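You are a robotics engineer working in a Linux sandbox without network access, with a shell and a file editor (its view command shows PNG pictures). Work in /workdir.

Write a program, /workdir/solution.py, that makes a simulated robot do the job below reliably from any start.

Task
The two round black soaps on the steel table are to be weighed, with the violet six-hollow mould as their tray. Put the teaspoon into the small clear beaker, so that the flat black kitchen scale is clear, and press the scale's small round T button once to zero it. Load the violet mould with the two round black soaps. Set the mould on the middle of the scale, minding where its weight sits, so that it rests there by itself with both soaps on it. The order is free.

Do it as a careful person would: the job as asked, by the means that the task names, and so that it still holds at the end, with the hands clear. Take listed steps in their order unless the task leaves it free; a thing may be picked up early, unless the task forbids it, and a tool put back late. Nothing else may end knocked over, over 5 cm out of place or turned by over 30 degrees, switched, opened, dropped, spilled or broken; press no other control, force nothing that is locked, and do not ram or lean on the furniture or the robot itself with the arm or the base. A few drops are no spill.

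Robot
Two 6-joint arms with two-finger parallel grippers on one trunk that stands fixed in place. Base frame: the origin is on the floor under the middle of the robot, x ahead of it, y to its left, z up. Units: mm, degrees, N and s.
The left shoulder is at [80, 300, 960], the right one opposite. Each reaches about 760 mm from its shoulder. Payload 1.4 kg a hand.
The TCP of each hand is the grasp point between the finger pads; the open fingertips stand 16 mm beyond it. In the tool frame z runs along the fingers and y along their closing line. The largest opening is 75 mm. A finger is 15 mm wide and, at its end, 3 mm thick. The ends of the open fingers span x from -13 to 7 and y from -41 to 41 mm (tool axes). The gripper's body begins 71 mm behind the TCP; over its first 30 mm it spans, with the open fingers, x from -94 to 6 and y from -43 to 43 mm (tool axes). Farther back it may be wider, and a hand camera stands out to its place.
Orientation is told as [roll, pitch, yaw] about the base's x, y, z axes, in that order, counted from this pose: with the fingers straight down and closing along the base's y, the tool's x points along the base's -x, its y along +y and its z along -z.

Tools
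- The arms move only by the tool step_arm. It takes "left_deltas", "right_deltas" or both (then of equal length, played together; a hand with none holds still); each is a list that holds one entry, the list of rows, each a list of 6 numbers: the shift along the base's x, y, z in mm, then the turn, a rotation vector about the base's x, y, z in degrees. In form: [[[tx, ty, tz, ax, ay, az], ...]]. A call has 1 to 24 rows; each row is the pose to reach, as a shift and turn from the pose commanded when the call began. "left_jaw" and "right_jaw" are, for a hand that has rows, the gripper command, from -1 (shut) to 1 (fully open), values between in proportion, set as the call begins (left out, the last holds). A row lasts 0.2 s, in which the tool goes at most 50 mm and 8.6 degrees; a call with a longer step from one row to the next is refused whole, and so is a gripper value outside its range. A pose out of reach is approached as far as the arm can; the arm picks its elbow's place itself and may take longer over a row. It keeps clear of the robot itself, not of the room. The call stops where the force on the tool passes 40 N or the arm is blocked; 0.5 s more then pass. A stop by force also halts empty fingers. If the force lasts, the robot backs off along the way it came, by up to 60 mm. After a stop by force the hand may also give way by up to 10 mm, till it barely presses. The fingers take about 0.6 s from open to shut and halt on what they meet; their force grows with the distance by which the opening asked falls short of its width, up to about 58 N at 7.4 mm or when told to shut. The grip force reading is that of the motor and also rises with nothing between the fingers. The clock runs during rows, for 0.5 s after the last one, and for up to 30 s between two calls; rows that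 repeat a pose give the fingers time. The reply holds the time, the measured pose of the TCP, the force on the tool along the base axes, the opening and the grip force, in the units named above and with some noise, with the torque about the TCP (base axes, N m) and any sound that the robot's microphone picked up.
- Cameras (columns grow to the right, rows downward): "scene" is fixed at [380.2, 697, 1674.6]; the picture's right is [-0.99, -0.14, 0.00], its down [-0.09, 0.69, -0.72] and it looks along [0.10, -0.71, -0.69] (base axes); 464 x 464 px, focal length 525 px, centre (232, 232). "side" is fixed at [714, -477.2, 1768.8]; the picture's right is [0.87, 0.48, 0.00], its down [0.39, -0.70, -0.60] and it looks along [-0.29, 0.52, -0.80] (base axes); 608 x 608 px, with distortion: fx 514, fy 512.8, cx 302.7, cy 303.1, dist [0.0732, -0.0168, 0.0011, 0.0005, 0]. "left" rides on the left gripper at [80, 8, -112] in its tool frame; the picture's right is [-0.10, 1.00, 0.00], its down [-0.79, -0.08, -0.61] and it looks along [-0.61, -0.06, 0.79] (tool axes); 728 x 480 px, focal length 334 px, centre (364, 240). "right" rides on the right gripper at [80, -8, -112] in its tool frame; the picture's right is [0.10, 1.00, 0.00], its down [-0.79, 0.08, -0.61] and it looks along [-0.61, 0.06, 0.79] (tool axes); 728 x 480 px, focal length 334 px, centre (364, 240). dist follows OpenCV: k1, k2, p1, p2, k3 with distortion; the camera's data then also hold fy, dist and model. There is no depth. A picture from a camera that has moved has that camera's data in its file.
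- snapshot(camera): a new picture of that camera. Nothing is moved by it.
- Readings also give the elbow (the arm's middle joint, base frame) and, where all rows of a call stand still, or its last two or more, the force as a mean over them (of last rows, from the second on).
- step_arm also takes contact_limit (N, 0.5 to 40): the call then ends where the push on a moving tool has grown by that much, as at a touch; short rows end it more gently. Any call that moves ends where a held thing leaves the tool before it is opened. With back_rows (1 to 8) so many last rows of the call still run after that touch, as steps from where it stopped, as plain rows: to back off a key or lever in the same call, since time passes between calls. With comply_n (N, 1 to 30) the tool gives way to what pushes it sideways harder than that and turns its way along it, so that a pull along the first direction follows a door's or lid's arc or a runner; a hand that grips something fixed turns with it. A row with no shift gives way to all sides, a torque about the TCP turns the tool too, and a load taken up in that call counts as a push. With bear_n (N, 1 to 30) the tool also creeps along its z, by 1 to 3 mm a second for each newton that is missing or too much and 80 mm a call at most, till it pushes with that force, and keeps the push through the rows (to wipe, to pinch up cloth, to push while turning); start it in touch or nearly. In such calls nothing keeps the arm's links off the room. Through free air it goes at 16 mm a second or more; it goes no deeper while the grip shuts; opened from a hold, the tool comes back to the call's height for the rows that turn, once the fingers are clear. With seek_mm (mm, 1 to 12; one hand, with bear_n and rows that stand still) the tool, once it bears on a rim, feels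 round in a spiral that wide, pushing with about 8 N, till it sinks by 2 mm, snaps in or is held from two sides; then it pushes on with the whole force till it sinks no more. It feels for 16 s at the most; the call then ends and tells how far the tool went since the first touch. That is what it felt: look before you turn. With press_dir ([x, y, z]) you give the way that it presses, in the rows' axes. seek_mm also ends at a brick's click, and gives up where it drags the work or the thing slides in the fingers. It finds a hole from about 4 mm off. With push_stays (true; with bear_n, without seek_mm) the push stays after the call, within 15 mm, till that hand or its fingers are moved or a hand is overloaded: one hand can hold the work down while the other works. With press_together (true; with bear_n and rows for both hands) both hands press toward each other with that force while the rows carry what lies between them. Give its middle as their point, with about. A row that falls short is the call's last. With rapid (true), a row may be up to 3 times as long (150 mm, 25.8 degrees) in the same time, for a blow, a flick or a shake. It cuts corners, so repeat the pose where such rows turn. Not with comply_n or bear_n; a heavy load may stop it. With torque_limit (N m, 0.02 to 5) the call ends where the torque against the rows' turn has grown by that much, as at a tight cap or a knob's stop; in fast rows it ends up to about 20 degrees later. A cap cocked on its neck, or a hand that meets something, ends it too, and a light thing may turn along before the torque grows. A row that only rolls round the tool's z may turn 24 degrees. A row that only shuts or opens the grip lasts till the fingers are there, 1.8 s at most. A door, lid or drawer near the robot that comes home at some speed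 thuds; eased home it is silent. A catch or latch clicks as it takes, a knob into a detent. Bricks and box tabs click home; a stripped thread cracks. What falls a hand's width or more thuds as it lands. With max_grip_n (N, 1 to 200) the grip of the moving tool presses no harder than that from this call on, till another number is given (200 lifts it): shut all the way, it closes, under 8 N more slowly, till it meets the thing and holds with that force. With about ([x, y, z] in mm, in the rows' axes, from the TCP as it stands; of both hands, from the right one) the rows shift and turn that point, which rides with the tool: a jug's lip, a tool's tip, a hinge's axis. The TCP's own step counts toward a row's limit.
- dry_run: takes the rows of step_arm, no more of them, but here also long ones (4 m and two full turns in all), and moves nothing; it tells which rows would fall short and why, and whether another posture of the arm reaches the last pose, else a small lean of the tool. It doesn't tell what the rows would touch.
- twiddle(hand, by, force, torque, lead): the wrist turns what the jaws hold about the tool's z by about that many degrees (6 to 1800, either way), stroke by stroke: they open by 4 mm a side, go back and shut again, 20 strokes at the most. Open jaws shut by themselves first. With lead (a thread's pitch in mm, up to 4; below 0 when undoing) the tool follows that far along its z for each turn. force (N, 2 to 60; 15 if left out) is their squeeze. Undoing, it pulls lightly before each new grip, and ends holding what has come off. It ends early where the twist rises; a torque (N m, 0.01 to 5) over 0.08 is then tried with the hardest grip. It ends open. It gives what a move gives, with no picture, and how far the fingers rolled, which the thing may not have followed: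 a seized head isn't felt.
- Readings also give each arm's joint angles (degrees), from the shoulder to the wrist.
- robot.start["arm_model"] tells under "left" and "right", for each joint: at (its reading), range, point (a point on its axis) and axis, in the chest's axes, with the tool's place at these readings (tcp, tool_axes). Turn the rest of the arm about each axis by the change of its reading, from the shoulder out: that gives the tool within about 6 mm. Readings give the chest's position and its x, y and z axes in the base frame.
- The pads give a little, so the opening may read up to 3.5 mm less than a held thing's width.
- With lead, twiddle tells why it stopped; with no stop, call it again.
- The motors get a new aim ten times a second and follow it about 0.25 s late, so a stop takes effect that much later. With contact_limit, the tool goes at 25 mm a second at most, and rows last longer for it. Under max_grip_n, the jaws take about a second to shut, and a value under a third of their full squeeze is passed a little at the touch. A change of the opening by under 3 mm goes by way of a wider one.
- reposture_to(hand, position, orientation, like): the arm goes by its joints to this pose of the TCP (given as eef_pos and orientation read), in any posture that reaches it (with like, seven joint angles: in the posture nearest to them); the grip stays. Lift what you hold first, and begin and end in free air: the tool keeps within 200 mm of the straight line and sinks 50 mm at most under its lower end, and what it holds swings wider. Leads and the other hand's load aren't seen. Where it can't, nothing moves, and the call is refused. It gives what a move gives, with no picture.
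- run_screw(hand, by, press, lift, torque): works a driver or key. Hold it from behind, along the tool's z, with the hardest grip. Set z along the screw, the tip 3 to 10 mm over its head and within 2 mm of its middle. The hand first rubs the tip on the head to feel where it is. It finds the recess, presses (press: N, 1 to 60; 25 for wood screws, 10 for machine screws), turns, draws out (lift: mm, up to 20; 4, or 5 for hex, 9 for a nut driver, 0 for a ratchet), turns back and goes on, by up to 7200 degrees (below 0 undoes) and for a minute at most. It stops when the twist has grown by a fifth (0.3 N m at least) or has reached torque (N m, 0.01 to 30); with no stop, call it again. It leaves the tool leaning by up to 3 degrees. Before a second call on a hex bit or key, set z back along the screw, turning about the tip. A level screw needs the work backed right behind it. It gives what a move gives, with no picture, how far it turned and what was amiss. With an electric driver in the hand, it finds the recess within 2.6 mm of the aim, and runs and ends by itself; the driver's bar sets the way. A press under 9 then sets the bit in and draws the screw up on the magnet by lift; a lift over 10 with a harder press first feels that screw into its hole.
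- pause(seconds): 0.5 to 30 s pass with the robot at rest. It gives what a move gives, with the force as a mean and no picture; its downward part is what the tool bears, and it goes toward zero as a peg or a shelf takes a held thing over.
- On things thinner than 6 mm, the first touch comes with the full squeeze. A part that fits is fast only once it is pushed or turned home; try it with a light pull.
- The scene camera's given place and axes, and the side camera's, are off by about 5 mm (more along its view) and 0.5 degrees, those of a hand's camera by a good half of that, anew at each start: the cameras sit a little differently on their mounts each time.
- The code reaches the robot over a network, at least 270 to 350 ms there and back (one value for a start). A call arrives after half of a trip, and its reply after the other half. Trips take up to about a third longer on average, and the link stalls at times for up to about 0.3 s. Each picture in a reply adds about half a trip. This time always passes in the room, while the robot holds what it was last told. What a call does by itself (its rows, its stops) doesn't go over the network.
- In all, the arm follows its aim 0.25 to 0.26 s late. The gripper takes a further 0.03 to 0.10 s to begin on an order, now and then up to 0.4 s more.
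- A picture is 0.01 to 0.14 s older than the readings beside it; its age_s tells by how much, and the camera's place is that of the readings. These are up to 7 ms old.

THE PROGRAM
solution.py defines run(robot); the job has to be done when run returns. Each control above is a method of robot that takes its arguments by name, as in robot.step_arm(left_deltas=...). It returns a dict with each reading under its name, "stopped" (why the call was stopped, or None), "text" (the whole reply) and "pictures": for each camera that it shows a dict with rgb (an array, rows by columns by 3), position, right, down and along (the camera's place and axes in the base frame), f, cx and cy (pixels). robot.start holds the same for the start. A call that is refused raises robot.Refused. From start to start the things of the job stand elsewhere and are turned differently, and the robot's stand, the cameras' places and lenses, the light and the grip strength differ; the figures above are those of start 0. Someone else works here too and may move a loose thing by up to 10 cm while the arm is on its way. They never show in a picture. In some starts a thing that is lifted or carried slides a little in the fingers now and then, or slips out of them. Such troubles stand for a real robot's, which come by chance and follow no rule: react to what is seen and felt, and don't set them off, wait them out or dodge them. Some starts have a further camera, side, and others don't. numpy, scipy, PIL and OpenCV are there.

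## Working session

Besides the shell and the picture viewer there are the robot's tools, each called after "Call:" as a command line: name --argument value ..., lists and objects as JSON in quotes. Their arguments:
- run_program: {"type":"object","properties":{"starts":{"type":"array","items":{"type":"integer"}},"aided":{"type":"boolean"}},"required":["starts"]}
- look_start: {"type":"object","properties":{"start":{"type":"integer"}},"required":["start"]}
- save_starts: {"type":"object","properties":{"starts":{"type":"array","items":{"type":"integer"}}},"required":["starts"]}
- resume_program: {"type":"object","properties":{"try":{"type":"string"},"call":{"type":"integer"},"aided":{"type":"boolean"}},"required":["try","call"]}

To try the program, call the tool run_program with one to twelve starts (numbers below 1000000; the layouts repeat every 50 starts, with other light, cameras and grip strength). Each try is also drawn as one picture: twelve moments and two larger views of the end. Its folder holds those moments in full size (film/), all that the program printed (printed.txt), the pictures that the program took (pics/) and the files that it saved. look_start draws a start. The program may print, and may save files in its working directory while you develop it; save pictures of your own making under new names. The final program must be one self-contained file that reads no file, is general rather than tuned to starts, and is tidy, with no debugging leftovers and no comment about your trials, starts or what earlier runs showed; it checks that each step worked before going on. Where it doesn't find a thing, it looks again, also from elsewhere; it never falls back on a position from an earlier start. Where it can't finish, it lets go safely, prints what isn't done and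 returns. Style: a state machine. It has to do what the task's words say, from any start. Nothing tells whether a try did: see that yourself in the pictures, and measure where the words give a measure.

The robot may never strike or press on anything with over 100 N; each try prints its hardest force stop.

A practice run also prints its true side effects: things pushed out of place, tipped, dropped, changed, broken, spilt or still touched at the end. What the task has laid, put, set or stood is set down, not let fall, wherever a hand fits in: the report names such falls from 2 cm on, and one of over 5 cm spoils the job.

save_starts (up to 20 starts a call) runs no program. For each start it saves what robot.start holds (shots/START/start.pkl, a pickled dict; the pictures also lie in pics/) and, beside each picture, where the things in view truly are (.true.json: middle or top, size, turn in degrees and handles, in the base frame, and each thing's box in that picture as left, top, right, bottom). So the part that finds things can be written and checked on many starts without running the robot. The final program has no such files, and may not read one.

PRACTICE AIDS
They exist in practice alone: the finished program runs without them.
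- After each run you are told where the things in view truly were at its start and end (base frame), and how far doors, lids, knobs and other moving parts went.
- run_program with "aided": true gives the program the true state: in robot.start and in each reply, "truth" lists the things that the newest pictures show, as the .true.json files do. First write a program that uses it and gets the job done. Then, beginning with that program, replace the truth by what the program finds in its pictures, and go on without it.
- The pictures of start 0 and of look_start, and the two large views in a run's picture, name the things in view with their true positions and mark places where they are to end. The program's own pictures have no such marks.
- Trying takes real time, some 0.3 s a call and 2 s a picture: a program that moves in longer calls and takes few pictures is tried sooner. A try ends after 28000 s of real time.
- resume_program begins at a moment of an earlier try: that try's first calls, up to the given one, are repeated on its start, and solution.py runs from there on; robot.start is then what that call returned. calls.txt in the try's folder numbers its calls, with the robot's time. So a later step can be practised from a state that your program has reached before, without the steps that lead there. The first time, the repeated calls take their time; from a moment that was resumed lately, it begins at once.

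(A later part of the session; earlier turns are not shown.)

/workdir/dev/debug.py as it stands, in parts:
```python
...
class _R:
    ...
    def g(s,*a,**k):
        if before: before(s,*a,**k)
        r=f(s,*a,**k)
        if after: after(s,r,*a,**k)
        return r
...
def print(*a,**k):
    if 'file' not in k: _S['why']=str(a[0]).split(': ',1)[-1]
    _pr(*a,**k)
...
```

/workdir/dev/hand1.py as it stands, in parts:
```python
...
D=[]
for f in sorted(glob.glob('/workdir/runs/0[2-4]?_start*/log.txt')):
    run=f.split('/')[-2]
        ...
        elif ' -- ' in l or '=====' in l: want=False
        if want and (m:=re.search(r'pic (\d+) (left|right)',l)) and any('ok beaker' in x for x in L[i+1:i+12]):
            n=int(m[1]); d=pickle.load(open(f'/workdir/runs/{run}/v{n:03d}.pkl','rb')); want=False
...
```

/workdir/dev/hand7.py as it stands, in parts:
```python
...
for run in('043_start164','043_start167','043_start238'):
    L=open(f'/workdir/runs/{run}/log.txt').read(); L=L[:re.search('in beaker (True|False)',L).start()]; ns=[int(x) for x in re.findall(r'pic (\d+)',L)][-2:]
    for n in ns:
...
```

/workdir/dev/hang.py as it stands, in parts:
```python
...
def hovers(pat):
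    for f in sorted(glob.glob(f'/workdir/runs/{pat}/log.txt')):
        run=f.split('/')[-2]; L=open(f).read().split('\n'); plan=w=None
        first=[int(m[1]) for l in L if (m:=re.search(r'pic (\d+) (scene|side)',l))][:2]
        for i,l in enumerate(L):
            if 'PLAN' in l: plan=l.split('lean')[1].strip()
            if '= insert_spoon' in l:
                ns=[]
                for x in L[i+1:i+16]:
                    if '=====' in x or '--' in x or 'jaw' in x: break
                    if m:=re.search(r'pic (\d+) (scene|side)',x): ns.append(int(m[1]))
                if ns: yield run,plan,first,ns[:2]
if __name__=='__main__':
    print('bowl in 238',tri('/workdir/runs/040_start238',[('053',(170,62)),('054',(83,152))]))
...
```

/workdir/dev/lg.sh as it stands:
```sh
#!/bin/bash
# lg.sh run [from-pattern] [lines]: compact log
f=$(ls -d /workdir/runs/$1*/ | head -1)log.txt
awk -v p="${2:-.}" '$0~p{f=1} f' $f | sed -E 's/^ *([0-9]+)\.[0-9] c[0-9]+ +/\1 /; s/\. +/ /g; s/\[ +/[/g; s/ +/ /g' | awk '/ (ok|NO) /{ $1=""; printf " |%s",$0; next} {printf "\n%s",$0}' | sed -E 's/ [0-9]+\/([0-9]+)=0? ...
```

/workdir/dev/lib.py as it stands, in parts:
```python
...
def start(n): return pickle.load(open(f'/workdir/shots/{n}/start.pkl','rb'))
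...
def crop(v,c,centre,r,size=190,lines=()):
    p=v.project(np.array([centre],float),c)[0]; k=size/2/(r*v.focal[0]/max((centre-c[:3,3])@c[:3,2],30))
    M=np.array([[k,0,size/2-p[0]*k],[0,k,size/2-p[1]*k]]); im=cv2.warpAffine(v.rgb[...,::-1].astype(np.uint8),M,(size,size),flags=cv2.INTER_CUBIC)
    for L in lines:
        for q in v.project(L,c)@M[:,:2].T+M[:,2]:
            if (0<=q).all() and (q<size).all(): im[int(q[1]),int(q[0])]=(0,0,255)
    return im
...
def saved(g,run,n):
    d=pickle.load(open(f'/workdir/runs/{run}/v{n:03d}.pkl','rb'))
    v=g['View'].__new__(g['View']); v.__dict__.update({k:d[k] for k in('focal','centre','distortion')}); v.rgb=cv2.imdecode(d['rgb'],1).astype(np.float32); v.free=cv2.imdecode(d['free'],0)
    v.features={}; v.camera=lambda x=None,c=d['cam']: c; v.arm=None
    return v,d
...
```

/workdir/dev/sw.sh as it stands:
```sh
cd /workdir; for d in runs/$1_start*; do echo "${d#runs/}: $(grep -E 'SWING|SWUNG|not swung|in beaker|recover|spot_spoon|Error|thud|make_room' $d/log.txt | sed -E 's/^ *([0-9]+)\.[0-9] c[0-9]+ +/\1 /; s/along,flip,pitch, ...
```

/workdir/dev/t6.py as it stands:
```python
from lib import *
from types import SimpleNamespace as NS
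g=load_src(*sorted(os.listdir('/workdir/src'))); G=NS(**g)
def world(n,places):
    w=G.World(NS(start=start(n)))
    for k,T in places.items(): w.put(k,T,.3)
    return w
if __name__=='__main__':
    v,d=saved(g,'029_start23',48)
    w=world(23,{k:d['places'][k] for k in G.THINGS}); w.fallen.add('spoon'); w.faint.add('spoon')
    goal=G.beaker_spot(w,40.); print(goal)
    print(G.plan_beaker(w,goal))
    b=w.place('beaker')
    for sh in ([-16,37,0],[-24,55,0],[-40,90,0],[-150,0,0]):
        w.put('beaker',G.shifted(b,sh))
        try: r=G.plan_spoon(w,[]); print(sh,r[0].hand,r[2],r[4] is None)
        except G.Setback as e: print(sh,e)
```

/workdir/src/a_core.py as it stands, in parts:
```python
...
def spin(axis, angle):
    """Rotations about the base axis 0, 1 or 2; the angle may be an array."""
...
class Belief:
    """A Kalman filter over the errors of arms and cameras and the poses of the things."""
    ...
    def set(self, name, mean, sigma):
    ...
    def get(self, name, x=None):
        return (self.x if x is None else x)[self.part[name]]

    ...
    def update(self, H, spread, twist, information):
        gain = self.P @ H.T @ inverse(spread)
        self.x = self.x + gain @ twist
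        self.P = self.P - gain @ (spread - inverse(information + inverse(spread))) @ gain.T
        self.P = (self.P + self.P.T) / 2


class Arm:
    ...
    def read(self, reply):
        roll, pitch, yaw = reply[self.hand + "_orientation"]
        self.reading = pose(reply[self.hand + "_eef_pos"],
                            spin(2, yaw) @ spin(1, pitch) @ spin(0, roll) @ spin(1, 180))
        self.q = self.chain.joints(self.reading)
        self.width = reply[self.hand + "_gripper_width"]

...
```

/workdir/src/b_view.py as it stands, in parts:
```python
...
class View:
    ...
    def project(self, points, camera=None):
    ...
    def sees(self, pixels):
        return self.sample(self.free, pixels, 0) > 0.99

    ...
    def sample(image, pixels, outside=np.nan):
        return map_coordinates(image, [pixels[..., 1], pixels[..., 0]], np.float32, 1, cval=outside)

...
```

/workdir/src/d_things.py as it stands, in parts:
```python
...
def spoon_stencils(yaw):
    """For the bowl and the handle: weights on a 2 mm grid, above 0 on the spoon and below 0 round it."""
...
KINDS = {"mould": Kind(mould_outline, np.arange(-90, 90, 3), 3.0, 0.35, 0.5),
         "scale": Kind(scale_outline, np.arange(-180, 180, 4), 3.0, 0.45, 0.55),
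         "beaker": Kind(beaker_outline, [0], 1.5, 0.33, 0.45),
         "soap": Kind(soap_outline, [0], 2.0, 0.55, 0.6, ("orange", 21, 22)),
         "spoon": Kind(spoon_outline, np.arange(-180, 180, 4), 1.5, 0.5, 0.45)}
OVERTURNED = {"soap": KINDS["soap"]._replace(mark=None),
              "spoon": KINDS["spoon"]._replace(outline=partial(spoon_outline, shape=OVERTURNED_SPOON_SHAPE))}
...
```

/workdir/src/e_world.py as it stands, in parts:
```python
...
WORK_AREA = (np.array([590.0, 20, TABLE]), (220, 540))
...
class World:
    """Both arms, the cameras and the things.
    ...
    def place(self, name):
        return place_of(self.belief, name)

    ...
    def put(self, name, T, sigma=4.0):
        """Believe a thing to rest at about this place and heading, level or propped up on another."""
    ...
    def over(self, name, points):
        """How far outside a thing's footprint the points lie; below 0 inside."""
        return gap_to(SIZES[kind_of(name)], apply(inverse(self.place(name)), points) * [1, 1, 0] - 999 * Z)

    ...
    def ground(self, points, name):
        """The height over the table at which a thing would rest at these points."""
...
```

Call:
run_program --starts '[164,173,174,175,176,177,178,179,180,181]' --aided true

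```text
start 164: the program ran to its end; ended at 553 s after 255 calls; force stops 0; side effects: none; picture: runs/044_start164/film.png
truly, at the start (base frame, mm): teaspoon middle [524.0, 178.0, 925.0], turned -55.0 degrees; lab beaker middle [652.0, 312.0, 947.0], turned -73.0 degrees; kitchen scale tare button middle [484.0, 95.0, 919.0], slid to -0.0 (shut 0.0, open 2.0); round charcoal soap middle [480.0, -280.0, 912.0], turned -90.0 degrees; left violet soap mould middle [520.0, -80.0, 915.0], turned 0.0 degrees; round charcoal soap middle [600.0, -280.0, 912.0], turned -90.0 degrees; kitchen scale pan top [588.0, 150.0, 918.0], turned -90.0 degrees; kitchen scale middle [570.0, 150.0, 909.0], turned -90.0 degrees
truly, at the end (base frame, mm): teaspoon middle [664.0, 370.0, 907.0], turned -135.0 degrees; lab beaker middle [675.0, 317.0, 947.0], turned -80.0 degrees; kitchen scale tare button middle [484.0, 95.0, 919.0], slid to -0.0 (shut 0.0, open 2.0); round charcoal soap middle [480.0, -280.0, 912.0], turned -90.0 degrees; left violet soap mould middle [520.0, -80.0, 915.0], turned 0.0 degrees; round charcoal soap middle [600.0, -280.0, 912.0], turned -90.0 degrees; kitchen scale pan top [588.0, 150.0, 918.0], turned -90.0 degrees; kitchen scale middle [570.0, 150.0, 909.0], turned -90.0 degrees
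truly, parts that move: kitchen scale tare button slides from 0 (shut) to 2 (open) mm: -0 at the start, -0 to -0 on the way, -0 at the end; blender's run key slides from 0 (shut) to 2 (open) mm: -0 at the start, -0 to -0 on the way, -0 at the end; induction plate heat dial turns from 210 (shut) to 0 (open) degrees: 210 at the start, 210 to 210 on the way, 210 at the end
clear_scale: the spoon is not held well (0.0 mm)
clear_scale: the spoon is not held well (0.3 mm)
clear_scale: the spoon is not held well (0.0 mm)
clear_scale: the spoon is not held well (0.1 mm)
Not done: putting the spoon into the beaker: it does not show there
Not done: loading the mould with both soaps
Not done: zeroing the scale
Not done: setting the mould on the middle of the scale
Not done: the last check

start 173: the program ran to its end; ended at 149 s after 78 calls; force stops 0; side effects: none; picture: runs/044_start173/film.png
truly, at the start (base frame, mm): teaspoon middle [673.0, 145.0, 925.0], turned -138.0 degrees; lab beaker middle [688.0, 333.0, 947.0], turned 43.0 degrees; kitchen scale tare button middle [534.0, 95.0, 919.0], slid to -0.0 (shut 0.0, open 2.0); round charcoal soap middle [530.0, -280.0, 912.0], turned -90.0 degrees; left violet soap mould middle [570.0, -80.0, 915.0], turned 0.0 degrees; round charcoal soap middle [650.0, -280.0, 912.0], turned -90.0 degrees; kitchen scale pan top [638.0, 150.0, 918.0], turned -90.0 degrees; kitchen scale middle [620.0, 150.0, 909.0], turned -90.0 degrees
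truly, at the end (base frame, mm): teaspoon middle [697.0, 337.0, 964.0], turned -178.0 degrees; lab beaker middle [688.0, 333.0, 947.0], turned 43.0 degrees; kitchen scale tare button middle [534.0, 95.0, 919.0], slid to -0.0 (shut 0.0, open 2.0); round charcoal soap middle [530.0, -280.0, 912.0], turned -90.0 degrees; left violet soap mould middle [570.0, -80.0, 915.0], turned 0.0 degrees; round charcoal soap middle [650.0, -280.0, 912.0], turned -90.0 degrees; kitchen scale pan top [638.0, 150.0, 918.0], turned -90.0 degrees; kitchen scale middle [620.0, 150.0, 909.0], turned -90.0 degrees; jug of lye solution middle [890.0, 350.0, 972.0], turned 110.0 degrees; splash goggles middle [816.0, 541.0, 919.0], turned -87.0 degrees
truly, parts that move: kitchen scale tare button slides from 0 (shut) to 2 (open) mm: -0 at the start, -0 to -0 on the way, -0 at the end; induction plate heat dial turns from 210 (shut) to 0 (open) degrees: 210 at the start, 210 to 210 on the way, 210 at the end
Not done: loading the mould with both soaps
Not done: zeroing the scale
Not done: setting the mould on the middle of the scale
Not done: the last check

start 174: the program ran to its end; ended at 101 s after 56 calls; force stops 0; side effects: none; picture: runs/044_start174/film.png
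truly, at the start (base frame, mm): teaspoon middle [522.0, 119.0, 925.0], turned -48.0 degrees; lab beaker middle [604.0, 351.0, 947.0], turned -91.0 degrees; kitchen scale tare button middle [484.0, 45.0, 919.0], slid to -0.0 (shut 0.0, open 2.0); round charcoal soap middle [480.0, -330.0, 912.0], turned -90.0 degrees; left violet soap mould middle [520.0, -130.0, 915.0], turned 0.0 degrees; round charcoal soap middle [600.0, -330.0, 912.0], turned -90.0 degrees; kitchen scale pan top [588.0, 100.0, 918.0], turned -90.0 degrees; kitchen scale middle [570.0, 100.0, 909.0], turned -90.0 degrees
truly, at the end (base frame, mm): teaspoon middle [603.0, 364.0, 964.0], turned -76.0 degrees; lab beaker middle [599.0, 354.0, 947.0], turned -91.0 degrees; kitchen scale tare button middle [484.0, 45.0, 919.0], slid to -0.0 (shut 0.0, open 2.0); round charcoal soap middle [480.0, -330.0, 912.0], turned -90.0 degrees; left violet soap mould middle [520.0, -130.0, 915.0], turned 0.0 degrees; round charcoal soap middle [600.0, -330.0, 912.0], turned -90.0 degrees; kitchen scale pan top [588.0, 100.0, 918.0], turned -90.0 degrees; kitchen scale middle [570.0, 100.0, 909.0], turned -90.0 degrees; splash goggles middle [766.0, 491.0, 919.0], turned -87.0 degrees; jug of lye solution middle [840.0, 300.0, 972.0], turned 110.0 degrees; bottle of olive oil middle [880.0, 540.0, 1019.0], turned -70.0 degrees
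truly, parts that move: kitchen scale tare button slides from 0 (shut) to 2 (open) mm: -0 at the start, -0 to -0 on the way, -0 at the end; induction plate heat dial turns from 210 (shut) to 0 (open) degrees: 210 at the start, 210 to 210 on the way, 210 at the end
Not done: loading the mould with both soaps
Not done: zeroing the scale
Not done: setting the mould on the middle of the scale
Not done: the last check

start 175: the program ran to its end; ended at 203 s after 92 calls; force stops 0; side effects: none; picture: runs/044_start175/film.png
truly, at the start (base frame, mm): teaspoon middle [580.0, 84.0, 925.0], turned 60.0 degrees; lab beaker middle [612.0, 311.0, 947.0], turned -159.0 degrees; kitchen scale tare button middle [484.0, 45.0, 919.0], slid to -0.0 (shut 0.0, open 2.0); round charcoal soap middle [480.0, -330.0, 912.0], turned -90.0 degrees; left violet soap mould middle [520.0, -130.0, 915.0], turned 0.0 degrees; round charcoal soap middle [600.0, -330.0, 912.0], turned -90.0 degrees; kitchen scale pan top [588.0, 100.0, 918.0], turned -90.0 degrees; kitchen scale middle [570.0, 100.0, 909.0], turned -90.0 degrees
truly, at the end (base frame, mm): teaspoon middle [600.0, 314.0, 997.0], turned 172.0 degrees; lab beaker middle [585.0, 317.0, 947.0], turned -159.0 degrees; kitchen scale tare button middle [484.0, 45.0, 919.0], slid to -0.0 (shut 0.0, open 2.0); round charcoal soap middle [480.0, -330.0, 912.0], turned -90.0 degrees; left violet soap mould middle [520.0, -130.0, 915.0], turned 0.0 degrees; round charcoal soap middle [600.0, -330.0, 912.0], turned -90.0 degrees; kitchen scale pan top [588.0, 100.0, 918.0], turned -90.0 degrees; kitchen scale middle [570.0, 100.0, 909.0], turned -90.0 degrees
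truly, parts that move: kitchen scale tare button slides from 0 (shut) to 2 (open) mm: -0 at the start, -0 to -0 on the way, -0 at the end; blender's run key slides from 0 (shut) to 2 (open) mm: -0 at the start, -0 to -0 on the way, -0 at the end; induction plate heat dial turns from 210 (shut) to 0 (open) degrees: 210 at the start, 210 to 210 on the way, 210 at the end
insert_spoon: the left arm was stopped: stopped in row 7 (left hand): the held thing left the tool; the commanded pose is now the measured one
clear_scale: the spoon is not where it was
clear_scale: no hand can get the spoon into the beaker from where it lies
Not done: putting the spoon into the beaker: it does not show there
Not done: loading the mould with both soaps
Not done: zeroing the scale
Not done: setting the mould on the middle of the scale
Not done: the last check

start 176: the program ran to its end; ended at 234 s after 112 calls; force stops 0; side effects: none; picture: runs/044_start176/film.png
truly, at the start (base frame, mm): teaspoon middle [673.0, 32.0, 925.0], turned 46.0 degrees; lab beaker middle [676.0, 227.0, 947.0], turned 130.0 degrees; kitchen scale tare button middle [534.0, -5.0, 919.0], slid to -0.0 (shut 0.0, open 2.0); round charcoal soap middle [530.0, -380.0, 912.0], turned -90.0 degrees; left violet soap mould middle [570.0, -180.0, 915.0], turned 0.0 degrees; round charcoal soap middle [650.0, -380.0, 912.0], turned -90.0 degrees; kitchen scale pan top [638.0, 50.0, 918.0], turned -90.0 degrees; kitchen scale middle [620.0, 50.0, 909.0], turned -90.0 degrees; splash goggles middle [816.0, 441.0, 919.0], turned -87.0 degrees
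truly, at the end (base frame, mm): teaspoon middle [683.0, 253.0, 970.0], turned -132.0 degrees; lab beaker middle [677.0, 230.0, 947.0], turned 129.0 degrees; kitchen scale tare button middle [534.0, -5.0, 919.0], slid to -0.0 (shut 0.0, open 2.0); round charcoal soap middle [530.0, -380.0, 912.0], turned -90.0 degrees; left violet soap mould middle [570.0, -180.0, 915.0], turned 0.0 degrees; round charcoal soap middle [650.0, -380.0, 912.0], turned -90.0 degrees; kitchen scale pan top [638.0, 50.0, 918.0], turned -90.0 degrees; kitchen scale middle [620.0, 50.0, 909.0], turned -90.0 degrees; jug of lye solution middle [890.0, 250.0, 972.0], turned 110.0 degrees; splash goggles middle [816.0, 441.0, 919.0], turned -87.0 degrees
truly, parts that move: kitchen scale tare button slides from 0 (shut) to 2 (open) mm: -0 at the start, -0 to -0 on the way, -0 at the end
clear_scale: the spoon is not where it was
Not done: loading the mould with both soaps
Not done: zeroing the scale
Not done: setting the mould on the middle of the scale
Not done: the last check

start 177: the program ran to its end; ended at 285 s after 141 calls; force stops 0; side effects: none; picture: runs/044_start177/film.png
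truly, at the start (base frame, mm): teaspoon middle [626.0, 117.0, 925.0], turned 119.0 degrees; lab beaker middle [510.0, 270.0, 947.0], turned 71.0 degrees; kitchen scale tare button middle [484.0, 45.0, 919.0], slid to -0.0 (shut 0.0, open 2.0); round charcoal soap middle [480.0, -330.0, 912.0], turned -90.0 degrees; left violet soap mould middle [520.0, -130.0, 915.0], turned 0.0 degrees; round charcoal soap middle [600.0, -330.0, 912.0], turned -90.0 degrees; kitchen scale pan top [588.0, 100.0, 918.0], turned -90.0 degrees; kitchen scale middle [570.0, 100.0, 909.0], turned -90.0 degrees
truly, at the end (base frame, mm): teaspoon middle [546.0, 291.0, 964.0], turned -152.0 degrees; lab beaker middle [539.0, 283.0, 947.0], turned 72.0 degrees; kitchen scale tare button middle [484.0, 45.0, 919.0], slid to -0.0 (shut 0.0, open 2.0); round charcoal soap middle [480.0, -330.0, 912.0], turned -90.0 degrees; left violet soap mould middle [520.0, -130.0, 915.0], turned 0.0 degrees; round charcoal soap middle [600.0, -330.0, 912.0], turned -90.0 degrees; kitchen scale pan top [588.0, 100.0, 918.0], turned -90.0 degrees; kitchen scale middle [570.0, 100.0, 909.0], turned -90.0 degrees; jug of lye solution middle [840.0, 300.0, 972.0], turned 110.0 degrees; splash goggles middle [766.0, 491.0, 919.0], turned -87.0 degrees
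truly, parts that move: kitchen scale tare button slides from 0 (shut) to 2 (open) mm: -0 at the start, -0 to -0 on the way, -0 at the end
clear_scale: the spoon is not held well (0.1 mm)
Not done: loading the mould with both soaps
Not done: zeroing the scale
Not done: setting the mould on the middle of the scale
Not done: the last check

start 178: the program ran to its end; ended at 296 s after 143 calls; force stops 0; side effects: none; picture: runs/044_start178/film.png
truly, at the start (base frame, mm): teaspoon middle [576.0, 123.0, 925.0], turned 165.0 degrees; lab beaker middle [608.0, 314.0, 947.0], turned 141.0 degrees; kitchen scale tare button middle [434.0, 45.0, 919.0], slid to -0.0 (shut 0.0, open 2.0); round charcoal soap middle [430.0, -330.0, 912.0], turned -90.0 degrees; left violet soap mould middle [470.0, -130.0, 915.0], turned 0.0 degrees; round charcoal soap middle [550.0, -330.0, 912.0], turned -90.0 degrees; kitchen scale pan top [538.0, 100.0, 918.0], turned -90.0 degrees; kitchen scale middle [520.0, 100.0, 909.0], turned -90.0 degrees; splash goggles middle [716.0, 491.0, 919.0], turned -87.0 degrees
truly, at the end (base frame, mm): teaspoon middle [641.0, 300.0, 971.0], turned -131.0 degrees; lab beaker middle [627.0, 282.0, 947.0], turned 138.0 degrees; kitchen scale tare button middle [434.0, 45.0, 919.0], slid to -0.0 (shut 0.0, open 2.0); round charcoal soap middle [430.0, -330.0, 912.0], turned -90.0 degrees; left violet soap mould middle [470.0, -130.0, 915.0], turned 0.0 degrees; round charcoal soap middle [550.0, -330.0, 912.0], turned -90.0 degrees; kitchen scale pan top [538.0, 100.0, 918.0], turned -90.0 degrees; kitchen scale middle [520.0, 100.0, 909.0], turned -90.0 degrees; jug of lye solution middle [790.0, 300.0, 972.0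], turned 110.0 degrees; splash goggles middle [716.0, 491.0, 919.0], turned -87.0 degrees; lid middle [830.0, 540.0, 1133.0], turned -70.0 degrees; bottle of olive oil middle [830.0, 540.0, 1019.0], turned -70.0 degrees
truly, parts that move: kitchen scale tare button slides from 0 (shut) to 2 (open) mm: -0 at the start, -0 to -0 on the way, -0 at the end; blender's run key slides from 0 (shut) to 2 (open) mm: -0 at the start, -0 to -0 on the way, -0 at the end; induction plate heat dial turns from 210 (shut) to 0 (open) degrees: 210 at the start, 210 to 210 on the way, 210 at the end
Not done: loading the mould with both soaps
Not done: zeroing the scale
Not done: setting the mould on the middle of the scale
Not done: the last check

start 179: the program ran to its end; ended at 110 s after 59 calls; force stops 0; side effects: none; picture: runs/044_start179/film.png
truly, at the start (base frame, mm): teaspoon middle [495.0, 49.0, 925.0], turned 53.0 degrees; lab beaker middle [488.0, 279.0, 947.0], turned 45.0 degrees; kitchen scale tare button middle [434.0, -5.0, 919.0], slid to -0.0 (shut 0.0, open 2.0); round charcoal soap middle [430.0, -380.0, 912.0], turned -90.0 degrees; left violet soap mould middle [470.0, -180.0, 915.0], turned 0.0 degrees; round charcoal soap middle [550.0, -380.0, 912.0], turned -90.0 degrees; kitchen scale pan top [538.0, 50.0, 918.0], turned -90.0 degrees; kitchen scale middle [520.0, 50.0, 909.0], turned -90.0 degrees; splash goggles middle [716.0, 441.0, 919.0], turned -87.0 degrees
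truly, at the end (base frame, mm): teaspoon middle [488.0, 288.0, 964.0], turned -75.0 degrees; lab beaker middle [488.0, 279.0, 947.0], turned 45.0 degrees; kitchen scale tare button middle [434.0, -5.0, 919.0], slid to -0.0 (shut 0.0, open 2.0); round charcoal soap middle [430.0, -380.0, 912.0], turned -90.0 degrees; left violet soap mould middle [470.0, -180.0, 915.0], turned 0.0 degrees; round charcoal soap middle [550.0, -380.0, 912.0], turned -90.0 degrees; kitchen scale pan top [538.0, 50.0, 918.0], turned -90.0 degrees; kitchen scale middle [520.0, 50.0, 909.0], turned -90.0 degrees; splash goggles middle [716.0, 441.0, 919.0], turned -87.0 degrees; jug of lye solution middle [790.0, 250.0, 972.0], turned 110.0 degrees
truly, parts that move: kitchen scale tare button slides from 0 (shut) to 2 (open) mm: -0 at the start, -0 to -0 on the way, -0 at the end
Not done: loading the mould with both soaps
Not done: zeroing the scale
Not done: setting the mould on the middle of the scale
Not done: the last check

start 180: the program ran to its end; ended at 116 s after 63 calls; force stops 0; side effects: none; picture: runs/044_start180/film.png
truly, at the start (base frame, mm): teaspoon middle [565.0, 44.0, 925.0], turned 90.0 degrees; lab beaker middle [528.0, 277.0, 947.0], turned 66.0 degrees; kitchen scale tare button middle [534.0, -5.0, 919.0], slid to -0.0 (shut 0.0, open 2.0); round charcoal soap middle [530.0, -380.0, 912.0], turned -90.0 degrees; left violet soap mould middle [570.0, -180.0, 915.0], turned 0.0 degrees; round charcoal soap middle [650.0, -380.0, 912.0], turned -90.0 degrees; kitchen scale pan top [638.0, 50.0, 918.0], turned -90.0 degrees; kitchen scale middle [620.0, 50.0, 909.0], turned -90.0 degrees
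truly, at the end (base frame, mm): teaspoon middle [525.0, 271.0, 963.0], turned 61.0 degrees; lab beaker middle [528.0, 277.0, 947.0], turned 66.0 degrees; kitchen scale tare button middle [534.0, -5.0, 919.0], slid to -0.0 (shut 0.0, open 2.0); round charcoal soap middle [530.0, -380.0, 912.0], turned -90.0 degrees; left violet soap mould middle [570.0, -180.0, 915.0], turned 0.0 degrees; round charcoal soap middle [650.0, -380.0, 912.0], turned -90.0 degrees; kitchen scale pan top [638.0, 50.0, 918.0], turned -90.0 degrees; kitchen scale middle [620.0, 50.0, 909.0], turned -90.0 degrees; splash goggles middle [816.0, 441.0, 919.0], turned -87.0 degrees
truly, parts that move: kitchen scale tare button slides from 0 (shut) to 2 (open) mm: -0 at the start, -0 to 0.7 on the way, -0 at the end
Not done: loading the mould with both soaps
Not done: zeroing the scale
Not done: setting the mould on the middle of the scale
Not done: the last check

start 181: the program ran to its end; ended at 454 s after 223 calls; force stops 0; side effects: none; picture: runs/044_start181/film.png
truly, at the start (base frame, mm): teaspoon middle [589.0, 189.0, 925.0], turned -159.0 degrees; lab beaker middle [514.0, 419.0, 947.0], turned -70.0 degrees; kitchen scale tare button middle [484.0, 95.0, 919.0], slid to -0.0 (shut 0.0, open 2.0); round charcoal soap middle [480.0, -280.0, 912.0], turned -90.0 degrees; left violet soap mould middle [520.0, -80.0, 915.0], turned 0.0 degrees; round charcoal soap middle [600.0, -280.0, 912.0], turned -90.0 degrees; kitchen scale pan top [588.0, 150.0, 918.0], turned -90.0 degrees; kitchen scale middle [570.0, 150.0, 909.0], turned -90.0 degrees
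truly, at the end (base frame, mm): teaspoon middle [486.0, 411.0, 964.0], turned 137.0 degrees; lab beaker middle [479.0, 418.0, 947.0], turned -67.0 degrees; kitchen scale tare button middle [484.0, 95.0, 919.0], slid to -0.0 (shut 0.0, open 2.0); round charcoal soap middle [480.0, -280.0, 912.0], turned -90.0 degrees; left violet soap mould middle [520.0, -80.0, 915.0], turned 0.0 degrees; round charcoal soap middle [600.0, -280.0, 912.0], turned -90.0 degrees; kitchen scale pan top [588.0, 150.0, 918.0], turned -90.0 degrees; kitchen scale middle [570.0, 150.0, 909.0], turned -90.0 degrees; splash goggles middle [766.0, 541.0, 919.0], turned -87.0 degrees; jug of lye solution middle [840.0, 350.0, 972.0], turned 110.0 degrees
truly, parts that move: kitchen scale tare button slides from 0 (shut) to 2 (open) mm: -0 at the start, -0 to -0 on the way, -0 at the end; induction plate heat dial turns from 210 (shut) to 0 (open) degrees: 210 at the start, 210 to 210 on the way, 210 at the end
clear_scale: the spoon is not held well (0.2 mm)
Not done: loading the mould with both soaps
Not done: zeroing the scale
Not done: setting the mould on the middle of the scale
Not done: the last check
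```

```bash
sed -i 's/cut -c1-90 | tr/cut -c1-76 | tr/; s/s\/array\/\/;/s\/array\/\/; s\/.name.: .teaspoon., .centre.:\/\/;/' /workdir/dev/sw.sh; bash /workdir/dev/sw.sh 044
```

```text
044_start164: 100 !! SWING -35 blind ['scene']|109 SWUNG bowl [ 606 313 1041] [([ 612, 310, 1039])]|148 in beaker False 0.062|152 in beaker False 0.041|170 spot_spoon True [478 234 917] -55 { [664, 370, 907], 'size': [140, 29, 1|191 ===== recover the spoon is not held well (0 mm)|235 spot_spoon True [478 234 917] -55 { [664, 370, 907], 'size': [140, 29, 1|270 not swung bowl [ 672 313 1048] [([628, 337, 907])]|309 in beaker False 0.064|312 in beaker False 0.034|331 spot_spoon True [478 234 917] -55 { [664, 370, 907], 'size': [140, 29, 1|353 ===== recover the spoon is not held well (0 mm)|384 spot_spoon True [478 234 917] -55 { [664, 370, 907], 'size': [140, 29, 1|408 ===== recover the spoon is not held well (0 mm)|456 spot_spoon False|470 spot_spoon True [432 362 901] 84 { [664, 370, 907], 'size': [140, 29, 14|494 ===== recover the spoon is not held well (0 mm)|540 spot_spoon False|552 spot_spoon False
044_start173: 110 !! SWING -35 seeing ['scene']|116 SWUNG bowl [ 649 324 1051] [([ 649, 327, 1049])]|119 not swung bowl [ 688 338 1036] [([ 687, 342, 1032])]|138 in beaker True 0.576|141 in beaker True 0.480|148 in beaker True 0.458|
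044_start174: 69 not swung bowl [ 611 349 1043] [([ 604, 347, 1046])]|93 in beaker True 0.335|96 in beaker True 0.426|100 in beaker True 0.228|
044_start175: 66 !! SWING -35 blind ['scene']|76 SWUNG bowl [ 559 314 1051] [([ 587, 305, 1035])]|80 ===== recover the left arm was stopped: stopped in row 7 (left hand): the|111 in beaker False 0.122|114 in beaker False 0.021|132 ===== recover the spoon is not where it was|161 spot_spoon True [684 318 899] 176 { [634, 307, 998], 'size': [140, 29, 1|161 ===== make_room |195 ===== recover no hand can get the spoon into the beaker from where it li|
044_start176: 105 ===== recover the spoon is not where it was|192 !! SWING -35 seeing ['scene', 'side']|202 not swung bowl [ 671 229 1043] [([ 659, 236, 1035])]|222 in beaker True 0.352|225 in beaker True 0.412|233 in beaker True 0.356|
044_start177: 66 ===== recover the spoon is not held well (0 mm)|178 !! SWING -35 blind ['scene', 'side']|187 SWUNG bowl [ 478 252 1054] [([ 481, 246, 1047])]|205 in beaker False 0.034|208 in beaker False 0.063|227 spot_spoon True [494 306 899] -104 { [494, 314, 907], 'size': [140, 29, |258 not swung bowl [ 541 282 1045] [([ 538, 286, 1050])]|276 in beaker True 0.681|279 in beaker True 0.457|283 in beaker True 0.603|
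044_start178: 109 !! SWING -35 blind ['scene']|115 SWUNG bowl [ 576 285 1052] [([ 576, 294, 1047])]|132 in beaker False 0.042|135 in beaker False 0.018|155 spot_spoon True [594 376 899] -112 { [588, 370, 907], 'size': [140, 29, |155 ===== make_room |270 not swung bowl [ 625 283 1038] [([ 627, 284, 1037])]|287 in beaker True 0.260|290 in beaker True 0.239|295 in beaker True 0.302|
044_start179: 69 !! SWING -35 seeing ['scene', 'side']|79 SWUNG bowl [ 457 280 1055] [([ 455, 270, 1056])]|84 not swung bowl [ 492 279 1040] [([ 498, 272, 1039])]|102 in beaker True 0.438|105 in beaker True 0.520|109 in beaker True 0.311|
044_start180: 85 not swung bowl [ 533 282 1046] [([ 528, 287, 1045])]|108 in beaker True 0.275|111 in beaker True 0.143|115 in beaker True 0.305|
044_start181: 109 !! SWING -35 seeing ['scene']|114 not swung bowl [ 522 421 1041] [([ 497, 378, 1053])]|131 in beaker False 0.056|135 in beaker False 0.035|156 spot_spoon True [530 384 899] 12 { [565, 397, 907], 'size': [140, 29, 14|181 ===== recover the spoon is not held well (0 mm)|211 in beaker False 0.052|214 in beaker False 0.029|234 spot_spoon True [556 422 899] -104 { [577, 400, 907], 'size': [140, 29, |234 ===== make_room |303 not swung bowl [ 488 416 1042] [([530, 390, 907])]|321 in beaker False 0.044|324 in beaker False 0.037|345 spot_spoon True [582 404 899] -164 { [577, 400, 907], 'size': [140, 29, |428 not swung bowl [ 485 418 1042] [([ 479, 417, 1040])]|445 in beaker True 0.378|448 in beaker True 0.439|452 in beaker True 0.243|
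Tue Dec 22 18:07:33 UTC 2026
```

```bash
cd /workdir; for r in 164 181; do grep -E "jaw 0|PLAN" runs/044_start$r/log.txt | sed -E 's/ +/ /g; s/along,flip,pitch,lean//' | tr '\n' '|'; echo; done; echo; cat runs/0[2-4]?_start*/log.txt | awk '/-- take/{t=$NF} /jaw 0 ->/{ if(t=="spoon") print $NF; t=""}' | sort -n | awk '$1<4.5' | uniq -c | awk '{printf "%s:%s ",$2,$1}'; echo; dev/lg.sh 044_start181 "^ *2[789][0-9]" 22 | cut -c1-150
```

```text
 36.2 c23 PLAN  [-20, 0, 17, 0] skew 0 relay | 58.1 c34 l jaw 0 -> 5.9| 74.2 c44 PLAN  [-20, 180, -20, 0] skew 0 | 98.9 c55 l jaw 0 -> 6.6| 170.4 c88 PLAN  [-20, 180, -20, -10] skew 0 | 191.5 c97 l jaw 0 -> 0.0| 235.8 c118 PLAN  [-20, 180, -12, -10] skew 0 | 257.9 c128 l jaw 0 -> 0.6| 331.4 c159 PLAN  [-40, 180, -12, 0] skew 0 | 353.2 c168 l jaw 0 -> 0.3| 384.0 c182 PLAN  [-30, 180, -5, -10] skew 0 | 408.9 c193 l jaw 0 -> 0.0| 470.4 c218 PLAN  [-30, 180, -5, 0] skew 0 | 494.8 c230 l jaw 0 -> 0.1|
 37.8 c23 PLAN  [-20, 180, 40, 0] skew 0 relay | 64.3 c36 l jaw 0 -> 6.6| 81.5 c46 PLAN  [-30, 180, 10, 10] skew 0 | 107.8 c58 l jaw 0 -> 7.0| 156.2 c78 PLAN  [-30, 0, 40, 10] skew 0 | 181.3 c92 l jaw 0 -> 0.2| 252.4 c128 l jaw 0 -> 4.4| 267.1 c137 PLAN  [-40, 180, 2, 20] skew 0 | 293.4 c150 l jaw 0 -> 0.9| 345.0 c171 PLAN  [-30, 180, 32, 0] skew 15 relay | 370.3 c184 l jaw 0 -> 6.8| 388.0 c194 PLAN  [-20, 180, -5, 20] skew 0 | 419.2 c206 l jaw 0 -> 6.3|

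0.0:26 0.1:15 0.2:6 0.3:4 0.4:2 0.5:1 0.6:3 0.7:1 0.9:2 1.1:1 1.3:1 1.4:2 1.5:5 1.6:8 1.7:12 1.8:19 1.9:19 2.0:25 2.1:17 2.2:15 2.3:11 2.4:8 2.5:7 2.7:1 

276 l 17r [542 458 968.] tilt 20 miss [-5.8 1.2 -3.4] 0.4 w 36.1 F 14 mg 2 
276 pic 40 left | NO beaker n56 .34 s0 [5.3 0.2]
278 l 3r [563 463 936.] tilt 21 miss [1.4 1.3 4 ] 0.7 w 36.1 F 10 mg 6 
280 l 1r [563 461 929.] tilt 20 miss [1 0.1 -2.3] 0.4 w 36.1 F 2 mg 6 
281 l 1r [561 461 930.] tilt 20 miss [-0.2 -0.4 -1.8] 0.1 w 36.1 F 3 mg 6 
281 pic 41 left | NO beaker n32 .09 s0 [5.3 0.2]
283 l 1r [564 461 936.] tilt 20 miss [2 -0.3 4.2] 0.3 w 36.1 F 7 mg 6 
284 l 1r [561 461 926.] tilt 20 miss [-0.7 -0.1 -5.6] 0.7 w 36.1 F 4 mg 6 
285 l 1r [560 461 930.] tilt 20 miss [-1.7 -0.6 -1.7] 0.7 w 36.1 F 6 mg 6 
287 l 1r [560 460 930.] tilt 20 miss [-1.4 -1 -1.4] 0.5 w 36.1 F 5 mg 6 
288 l 3r [561 461 923.] tilt 20 miss [-0.1 -0.7 4.7] 0.2 w 36.1 F 8 mg 7 T
290 l 3r [561 461 920.] tilt 21 miss [-0.6 -0.8 8.1] 0.6 w 17.9 F 7 mg 8 T
293 l jaw 0 -> 0.9
295 l 3r [561 461 947.] tilt 21 miss [-0.7 0.4 5.5] 0.8 w 0.9 F 7 mg 6 
295 ===== insert_spoon 
303 l 31r [492 418 1128.] tilt 92 miss [3 -2.1 0.6] 0.2 w 0.9 F 4 mg 7 
303 pic 42 scene
303 not swung bowl [488.3 416.6 1042 ] [array([530 , 390.1, 907 ])] | ok beaker n105 .72 s0 [5.4 0.2]
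305 l 1r [490 420 1128.] tilt 92 miss [0.6 -0.1 0.9] 0.2 w 0.9 F 3 mg 20 
308 l 10r [483 419 1011.] tilt 92 miss [-3.4 -0.5 -3.4] 0.4 w 0.9 F 2 mg 13 
309 l 1r [485 418 1009.] tilt 91 miss [-1.6 -2.1 -5 ] 0.9 w 0.9 F 3 mg 13 T
```

```bash
cd /workdir/dev; cat > spot1.py <<'E'
from hang import *
globals().update({k:v for k,v in g.items() if not k.startswith('__') and k not in('G',)})
C=[]; seen=set()
for f in sorted(glob.glob('/workdir/runs/0[2-4]?_start*/log.txt')):
    run=f.split('/')[-2]; L=open(f).read(); P=[(m.start(),int(m[1]),m[2]) for m in re.finditer(r'pic (\d+) (scene|side)',L)]
    if int(run[:3])<24: continue
    cams={c for _,_,c in P}; F={c:n for _,n,c in P[:len(cams)]}
    for m in re.finditer('spot_spoon',L):
        ns={c:n for p,n,c in P if p<m.start()}; ds={c:saved(g,run,n) for c,n in ns.items()}
        t=[d['truth']['teaspoon'][0] for v,d in ds.values() if 'teaspoon' in d['truth']]
        if not t or t[0]['centre'][2]>915 or (run,tuple(np.round(np.array(t[0]['centre'])/12))) in seen: continue
        seen.add((run,tuple(np.round(np.array(t[0]['centre'])/12)))); C.append((run,ds,{c:saved(g,run,n)[0] for c,n in F.items()},t[0]))
def mk(ds,F,cams):
    d=ds['scene'][1]; w=World.__new__(World); w.belief=Belief(); w.belief.set('table',900,[.01]); w.arms={}; w.known=set(); w.fallen=set(); w.faint=set(); w.looks={}; w.spoon_spots=[]
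    for n in('scale','mould','beaker'): w.put(n,d['places'][n],.3)
    w.fixed={c:ds[c][0] for c in cams if c in ds}; w.first={c:F[c] for c in cams if c in ds}; return w
def spot(w,mode):
    centre, (half_x, half_y) = WORK_AREA
    grid = centre + np.moveaxis(np.mgrid[-half_x:half_x:2, -half_y:half_y:2, 2:3], 0, -1)[:, :, 0]
    grid[..., 2] += w.ground(grid, "spoon")
    change, yaws = w.change(grid).astype(np.float32), KINDS["spoon"].yaws
    if mode>=1: change*=w.over('scale',grid)>0
    scores = np.ones((len(yaws), *change.shape), np.float32) * (w.over("scale", grid) > 0)
    if mode>=2: scores*=w.over('beaker',grid)>0
    for score, yaw in zip(scores, yaws):
        for stencil in spoon_stencils(yaw):
            score *= np.maximum(cv2.filter2D(change, -1, stencil), 0) ** 0.5
    return grid,scores.max(0)
if __name__=='__main__':
  for run,ds,F,t in C:
    out=[]
    for cams in([('scene','side')] if 'side' in ds else [])+[('scene',)]:
        for mode in(0,1):
            grid,s=spot(mk(ds,F,cams),mode); near=np.linalg.norm(grid[...,:2]-t['centre'][:2],axis=-1)<16; far=np.linalg.norm(grid[...,:2]-t['centre'][:2],axis=-1)>35
            out.append('%.2f/%.2f'%(s[near].max(),s[far].max()))
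    print(run,t['centre'][:2],*out,flush=True)
E
time python3 spot1.py
```

```text
027_start104 [577.0, 295.0] 0.29/0.21 0.29/0.21 0.33/0.24 0.33/0.24
027_start104 [577.0, 293.0] 0.28/0.22 0.28/0.22 0.36/0.29 0.36/0.29
029_start23 [704.0, 295.0] 0.58/0.27 0.58/0.27 0.58/0.26 0.58/0.28
043_start161 [517.0, 314.0] 0.51/0.21 0.51/0.21
043_start163 [555.0, 385.0] 0.25/0.19 0.25/0.19 0.19/0.40 0.19/0.40
043_start165 [563.0, 264.0] 0.47/0.20 0.47/0.20 0.55/0.37 0.55/0.37
043_start169 [549.0, 394.0] 0.36/0.23 0.36/0.23
043_start172 [496.0, 379.0] 0.26/0.18 0.26/0.18 0.37/0.28 0.37/0.28
044_start164 [664.0, 370.0] 0.00/0.21 0.00/0.20
044_start177 [494.0, 314.0] 0.27/0.13 0.27/0.13 0.46/0.32 0.46/0.32
044_start178 [588.0, 370.0] 0.27/0.19 0.27/0.19
044_start181 [565.0, 397.0] 0.20/0.21 0.20/0.21
044_start181 [577.0, 400.0] 0.20/0.21 0.20/0.21
real	0m34.640s
user	0m34.413s
sys	0m0.332s
```

```bash
cd /workdir/dev; cat > spot2.py <<'E'
from hang import *
globals().update({k:v for k,v in g.items() if not k.startswith('__') and k not in('G',)})
C=[]; seen={}
for f in sorted(glob.glob('/workdir/runs/0[2-4]?_start*/log.txt')):
    run=f.split('/')[-2]; L=open(f).read()
    if int(run[:3])<24 or 'spot_spoon' not in L: continue
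    for m in re.finditer(r'pic (\d+) (left|right)',L):
        v,d=saved(g,run,int(m[1])); t=d['truth'].get('teaspoon')
        if not t or t[0]['centre'][2]>915: continue
        c=np.array(t[0]['centre'],float); yaw=t[0].get('yaw',t[0].get('turn',0)); px=v.project(c+np.array([[-60],[0],[60]])*(spin(2,yaw)@X)); dist=np.linalg.norm(d['cam'][:3,3]-c)
        if not v.sees(px).all() or dist>380 or dist<200: continue
        k=(run,tuple(np.round(c/12))); seen[k]=seen.get(k,0)+1
        if seen[k]<=2: C.append((run,int(m[1]),v,d,c))
print(len(C))
def one(i):
    run,n,v,d,c=C[i]
    w=World.__new__(World); w.belief=Belief(); w.belief.set('table',900,[.01]); w.arms={}; w.known=set(); w.fallen={'spoon'}; w.faint=set(); w.looks={}
    for k in('scale','mould','beaker'): w.put(k,d['places'][k],.3)
    b=np.array(d['truth']['beaker'][0]['centre'])*[1,1,0]+900*Z if 'beaker' in d['truth'] else w.place('beaker')[:3,3]
    res=[]
    for kind in(KINDS['spoon'],OVERTURNED['spoon']):
        grid,s=v.scores(kind,c*[1,1,0]+900*Z,(110,110)); s=s.max(0)*(w.over('scale',grid)>0)*(np.linalg.norm((grid-b)[...,:2],axis=-1)>38); dd=np.linalg.norm((grid-c)[...,:2],axis=-1); res.append((s[dd<16].max(),s[dd>35].max()))
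    r=np.max(res,0); t=crop(v,d['cam'],c,85,150).copy(); cv2.putText(t,'%s.%s %.2f/%.2f'%(run[1:3],run[9:],*r),(2,12),0,.4,(255,0,0),1); return t
from multiprocessing import Pool
with Pool(2) as p: T=p.map(one,range(min(len(C),32)))
while len(T)%8: T.append(T[0]*0)
cv2.imwrite('m.png',np.vstack([np.hstack(T[i:i+8]) for i in range(0,len(T),8)]))
E
time python3 spot2.py
```

```text
19
real	0m7.171s
user	0m11.132s
sys	0m0.438s
```

View /workdir/dev/m.png

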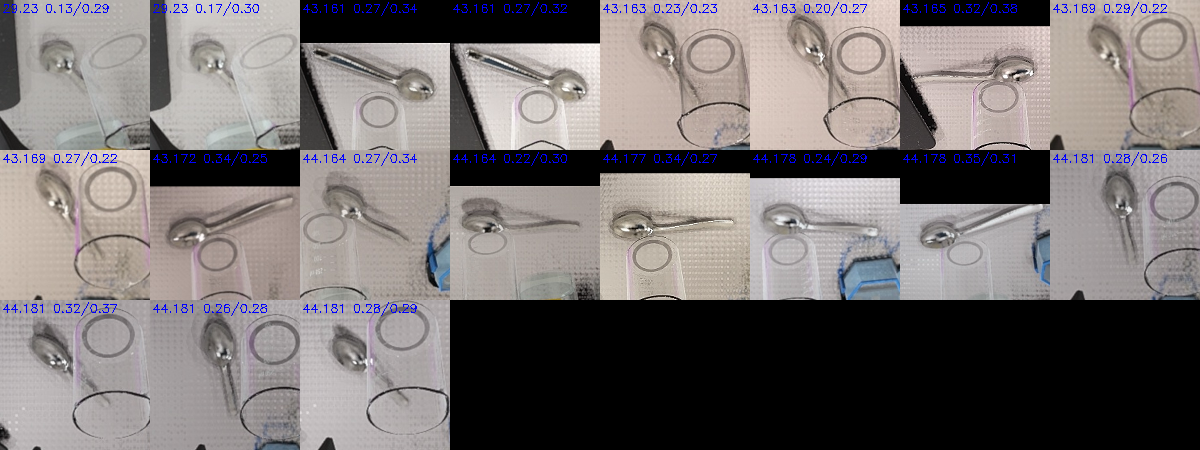

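```bash
cd /workdir/dev; cat > spot3.py <<'E'
from spot1 import *
def handviews(run,t):
    L=open(f'/workdir/runs/{run}/log.txt').read(); out=[]
    for m in re.finditer(r'pic (\d+) (left|right)',L):
        v,d=saved(g,run,int(m[1])); u=d['truth'].get('teaspoon')
        if not u or np.abs(np.subtract(u[0]['centre'],t['centre'])).max()>3: continue
        c=np.array(t['centre'],float); px=v.project(c+np.array([[-60],[0],[60]])*(spin(2,t['yaw'])@X)); dist=np.linalg.norm(d['cam'][:3,3]-c)
        if v.sees(px).all() and 200<dist<400: out.append(v)
    return out[:1]
def marks(v,gain,k):
    grey=v.rgb.mean(2).astype(np.uint8); a,b=(np.log(cv2.medianBlur(grey,s)+25.) for s in(5,k)); return np.minimum(abs(a-b)*gain,1).astype(np.float32)
def spot(w,v,wt,gain,k,t):
    centre, (half_x, half_y) = WORK_AREA
    grid = centre + np.moveaxis(np.mgrid[-half_x:half_x:2, -half_y:half_y:2, 2:3], 0, -1)[:, :, 0]
    grid[..., 2] += w.ground(grid, "spoon")
    change, yaws = w.change(grid).astype(np.float32), KINDS["spoon"].yaws
    px=v.project(grid); change+=v.sees(px)*wt*(v.sample(marks(v,gain,k),px,0)-change)
    scores = np.ones((len(yaws), *change.shape), np.float32) * (w.over("scale", grid) > 0)
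    for score, yaw in zip(scores, yaws):
        for stencil in spoon_stencils(yaw):
            score *= np.maximum(cv2.filter2D(change, -1, stencil), 0) ** 0.5
    s=scores.max(0); dd=np.linalg.norm(grid[...,:2]-t['centre'][:2],axis=-1); i,j=np.unravel_index((s*(dd<25)).argmax(),s.shape)
    return '%.2f/%.2f %2.0f %3.0f |'%(s[i,j],s[dd>35].max(),abs((grid[i,j]-t['centre'])@spin(2,t['yaw'])@Y),(yaws[scores[:,i,j].argmax()]-t['yaw']+180)%360-180)
def one(i):
    run,ds,F,t=C[i]; V=handviews(run,t); out=[]
    for cams in(([('scene','side')] if 'side' in ds else [])+[('scene',)]) if V else []:
        out.append(f'{run} {len(cams)} '+' '.join(spot(mk(ds,F,cams),V[0],*a,t) for a in((0,6,61),(.5,6,61),(.5,10,61),(.7,6,61),(1,6,61))))
    return '\n'.join(out)
from multiprocessing import Pool
with Pool(2) as p: print('\n'.join(x for x in p.map(one,range(len(C))) if x))
E
time python3 spot3.py
```

```text
029_start23 2 0.58/0.27  1   0 | 0.44/0.21  3   0 | 0.42/0.21  3   0 | 0.38/0.30  3   0 | 0.30/0.44  3  -4 |
029_start23 1 0.58/0.26  2   0 | 0.45/0.19  2   0 | 0.43/0.19  2   0 | 0.39/0.22  2   0 | 0.30/0.32  3  -4 |
043_start161 1 0.51/0.21  1   1 | 0.46/0.20  1   1 | 0.41/0.19  1   1 | 0.45/0.22  0  -3 | 0.45/0.32  0  -3 |
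043_start163 2 0.25/0.19  0   0 | 0.31/0.23  3   0 | 0.30/0.25  2   0 | 0.35/0.33  3   0 | 0.40/0.47  4   0 |
043_start163 1 0.19/0.40  2 168 | 0.32/0.23  3   0 | 0.30/0.25  2   0 | 0.36/0.33  3   0 | 0.40/0.47  4   0 |
043_start165 2 0.47/0.20  3   1 | 0.32/0.19  3   1 | 0.28/0.19  3   1 | 0.26/0.29  1  -3 | 0.22/0.44  1  -3 |
043_start165 1 0.55/0.37  3   1 | 0.36/0.29  3   1 | 0.33/0.27  3   1 | 0.29/0.30  3   1 | 0.22/0.44  1  -3 |
043_start169 1 0.36/0.23  2   6 | 0.37/0.25  0   2 | 0.35/0.24  0   2 | 0.39/0.35  1   2 | 0.39/0.50  1   2 |
043_start172 2 0.26/0.18  4  -2 | 0.31/0.17  3   2 | 0.27/0.21  4  -2 | 0.34/0.24  3   2 | 0.40/0.34  3   2 |
043_start172 1 0.37/0.28  6 -178 | 0.30/0.28  3  -2 | 0.28/0.26  3  -2 | 0.34/0.29  4   2 | 0.40/0.34  3   2 |
044_start164 1 0.00/0.21 421 -45 | 0.15/0.21  3  -1 | 0.13/0.21  3  -1 | 0.23/0.21  3  -1 | 0.35/0.32  3  -1 |
044_start177 2 0.27/0.13  2  -3 | 0.33/0.17  1   1 | 0.30/0.18  1   1 | 0.36/0.24  1   1 | 0.41/0.36  1   1 |
044_start177 1 0.46/0.32  3  -3 | 0.38/0.19  2   1 | 0.36/0.20  2   1 | 0.39/0.24  1   1 | 0.41/0.36  1   1 |
044_start178 1 0.27/0.19  4  -7 | 0.23/0.24  2  -3 | 0.20/0.21  2  -3 | 0.28/0.30  3   1 | 0.39/0.38  3   1 |
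044_start181 1 0.20/0.21  3 -176 | 0.34/0.24  2   0 | 0.34/0.24  2   0 | 0.40/0.34  2   0 | 0.50/0.49  2   0 |
044_start181 1 0.20/0.21  2   2 | 0.31/0.25  1  -2 | 0.27/0.25  1  -2 | 0.37/0.35  1  -2 | 0.46/0.51  1  -2 |
real	0m37.111s
user	1m11.147s
sys	0m1.127s
```

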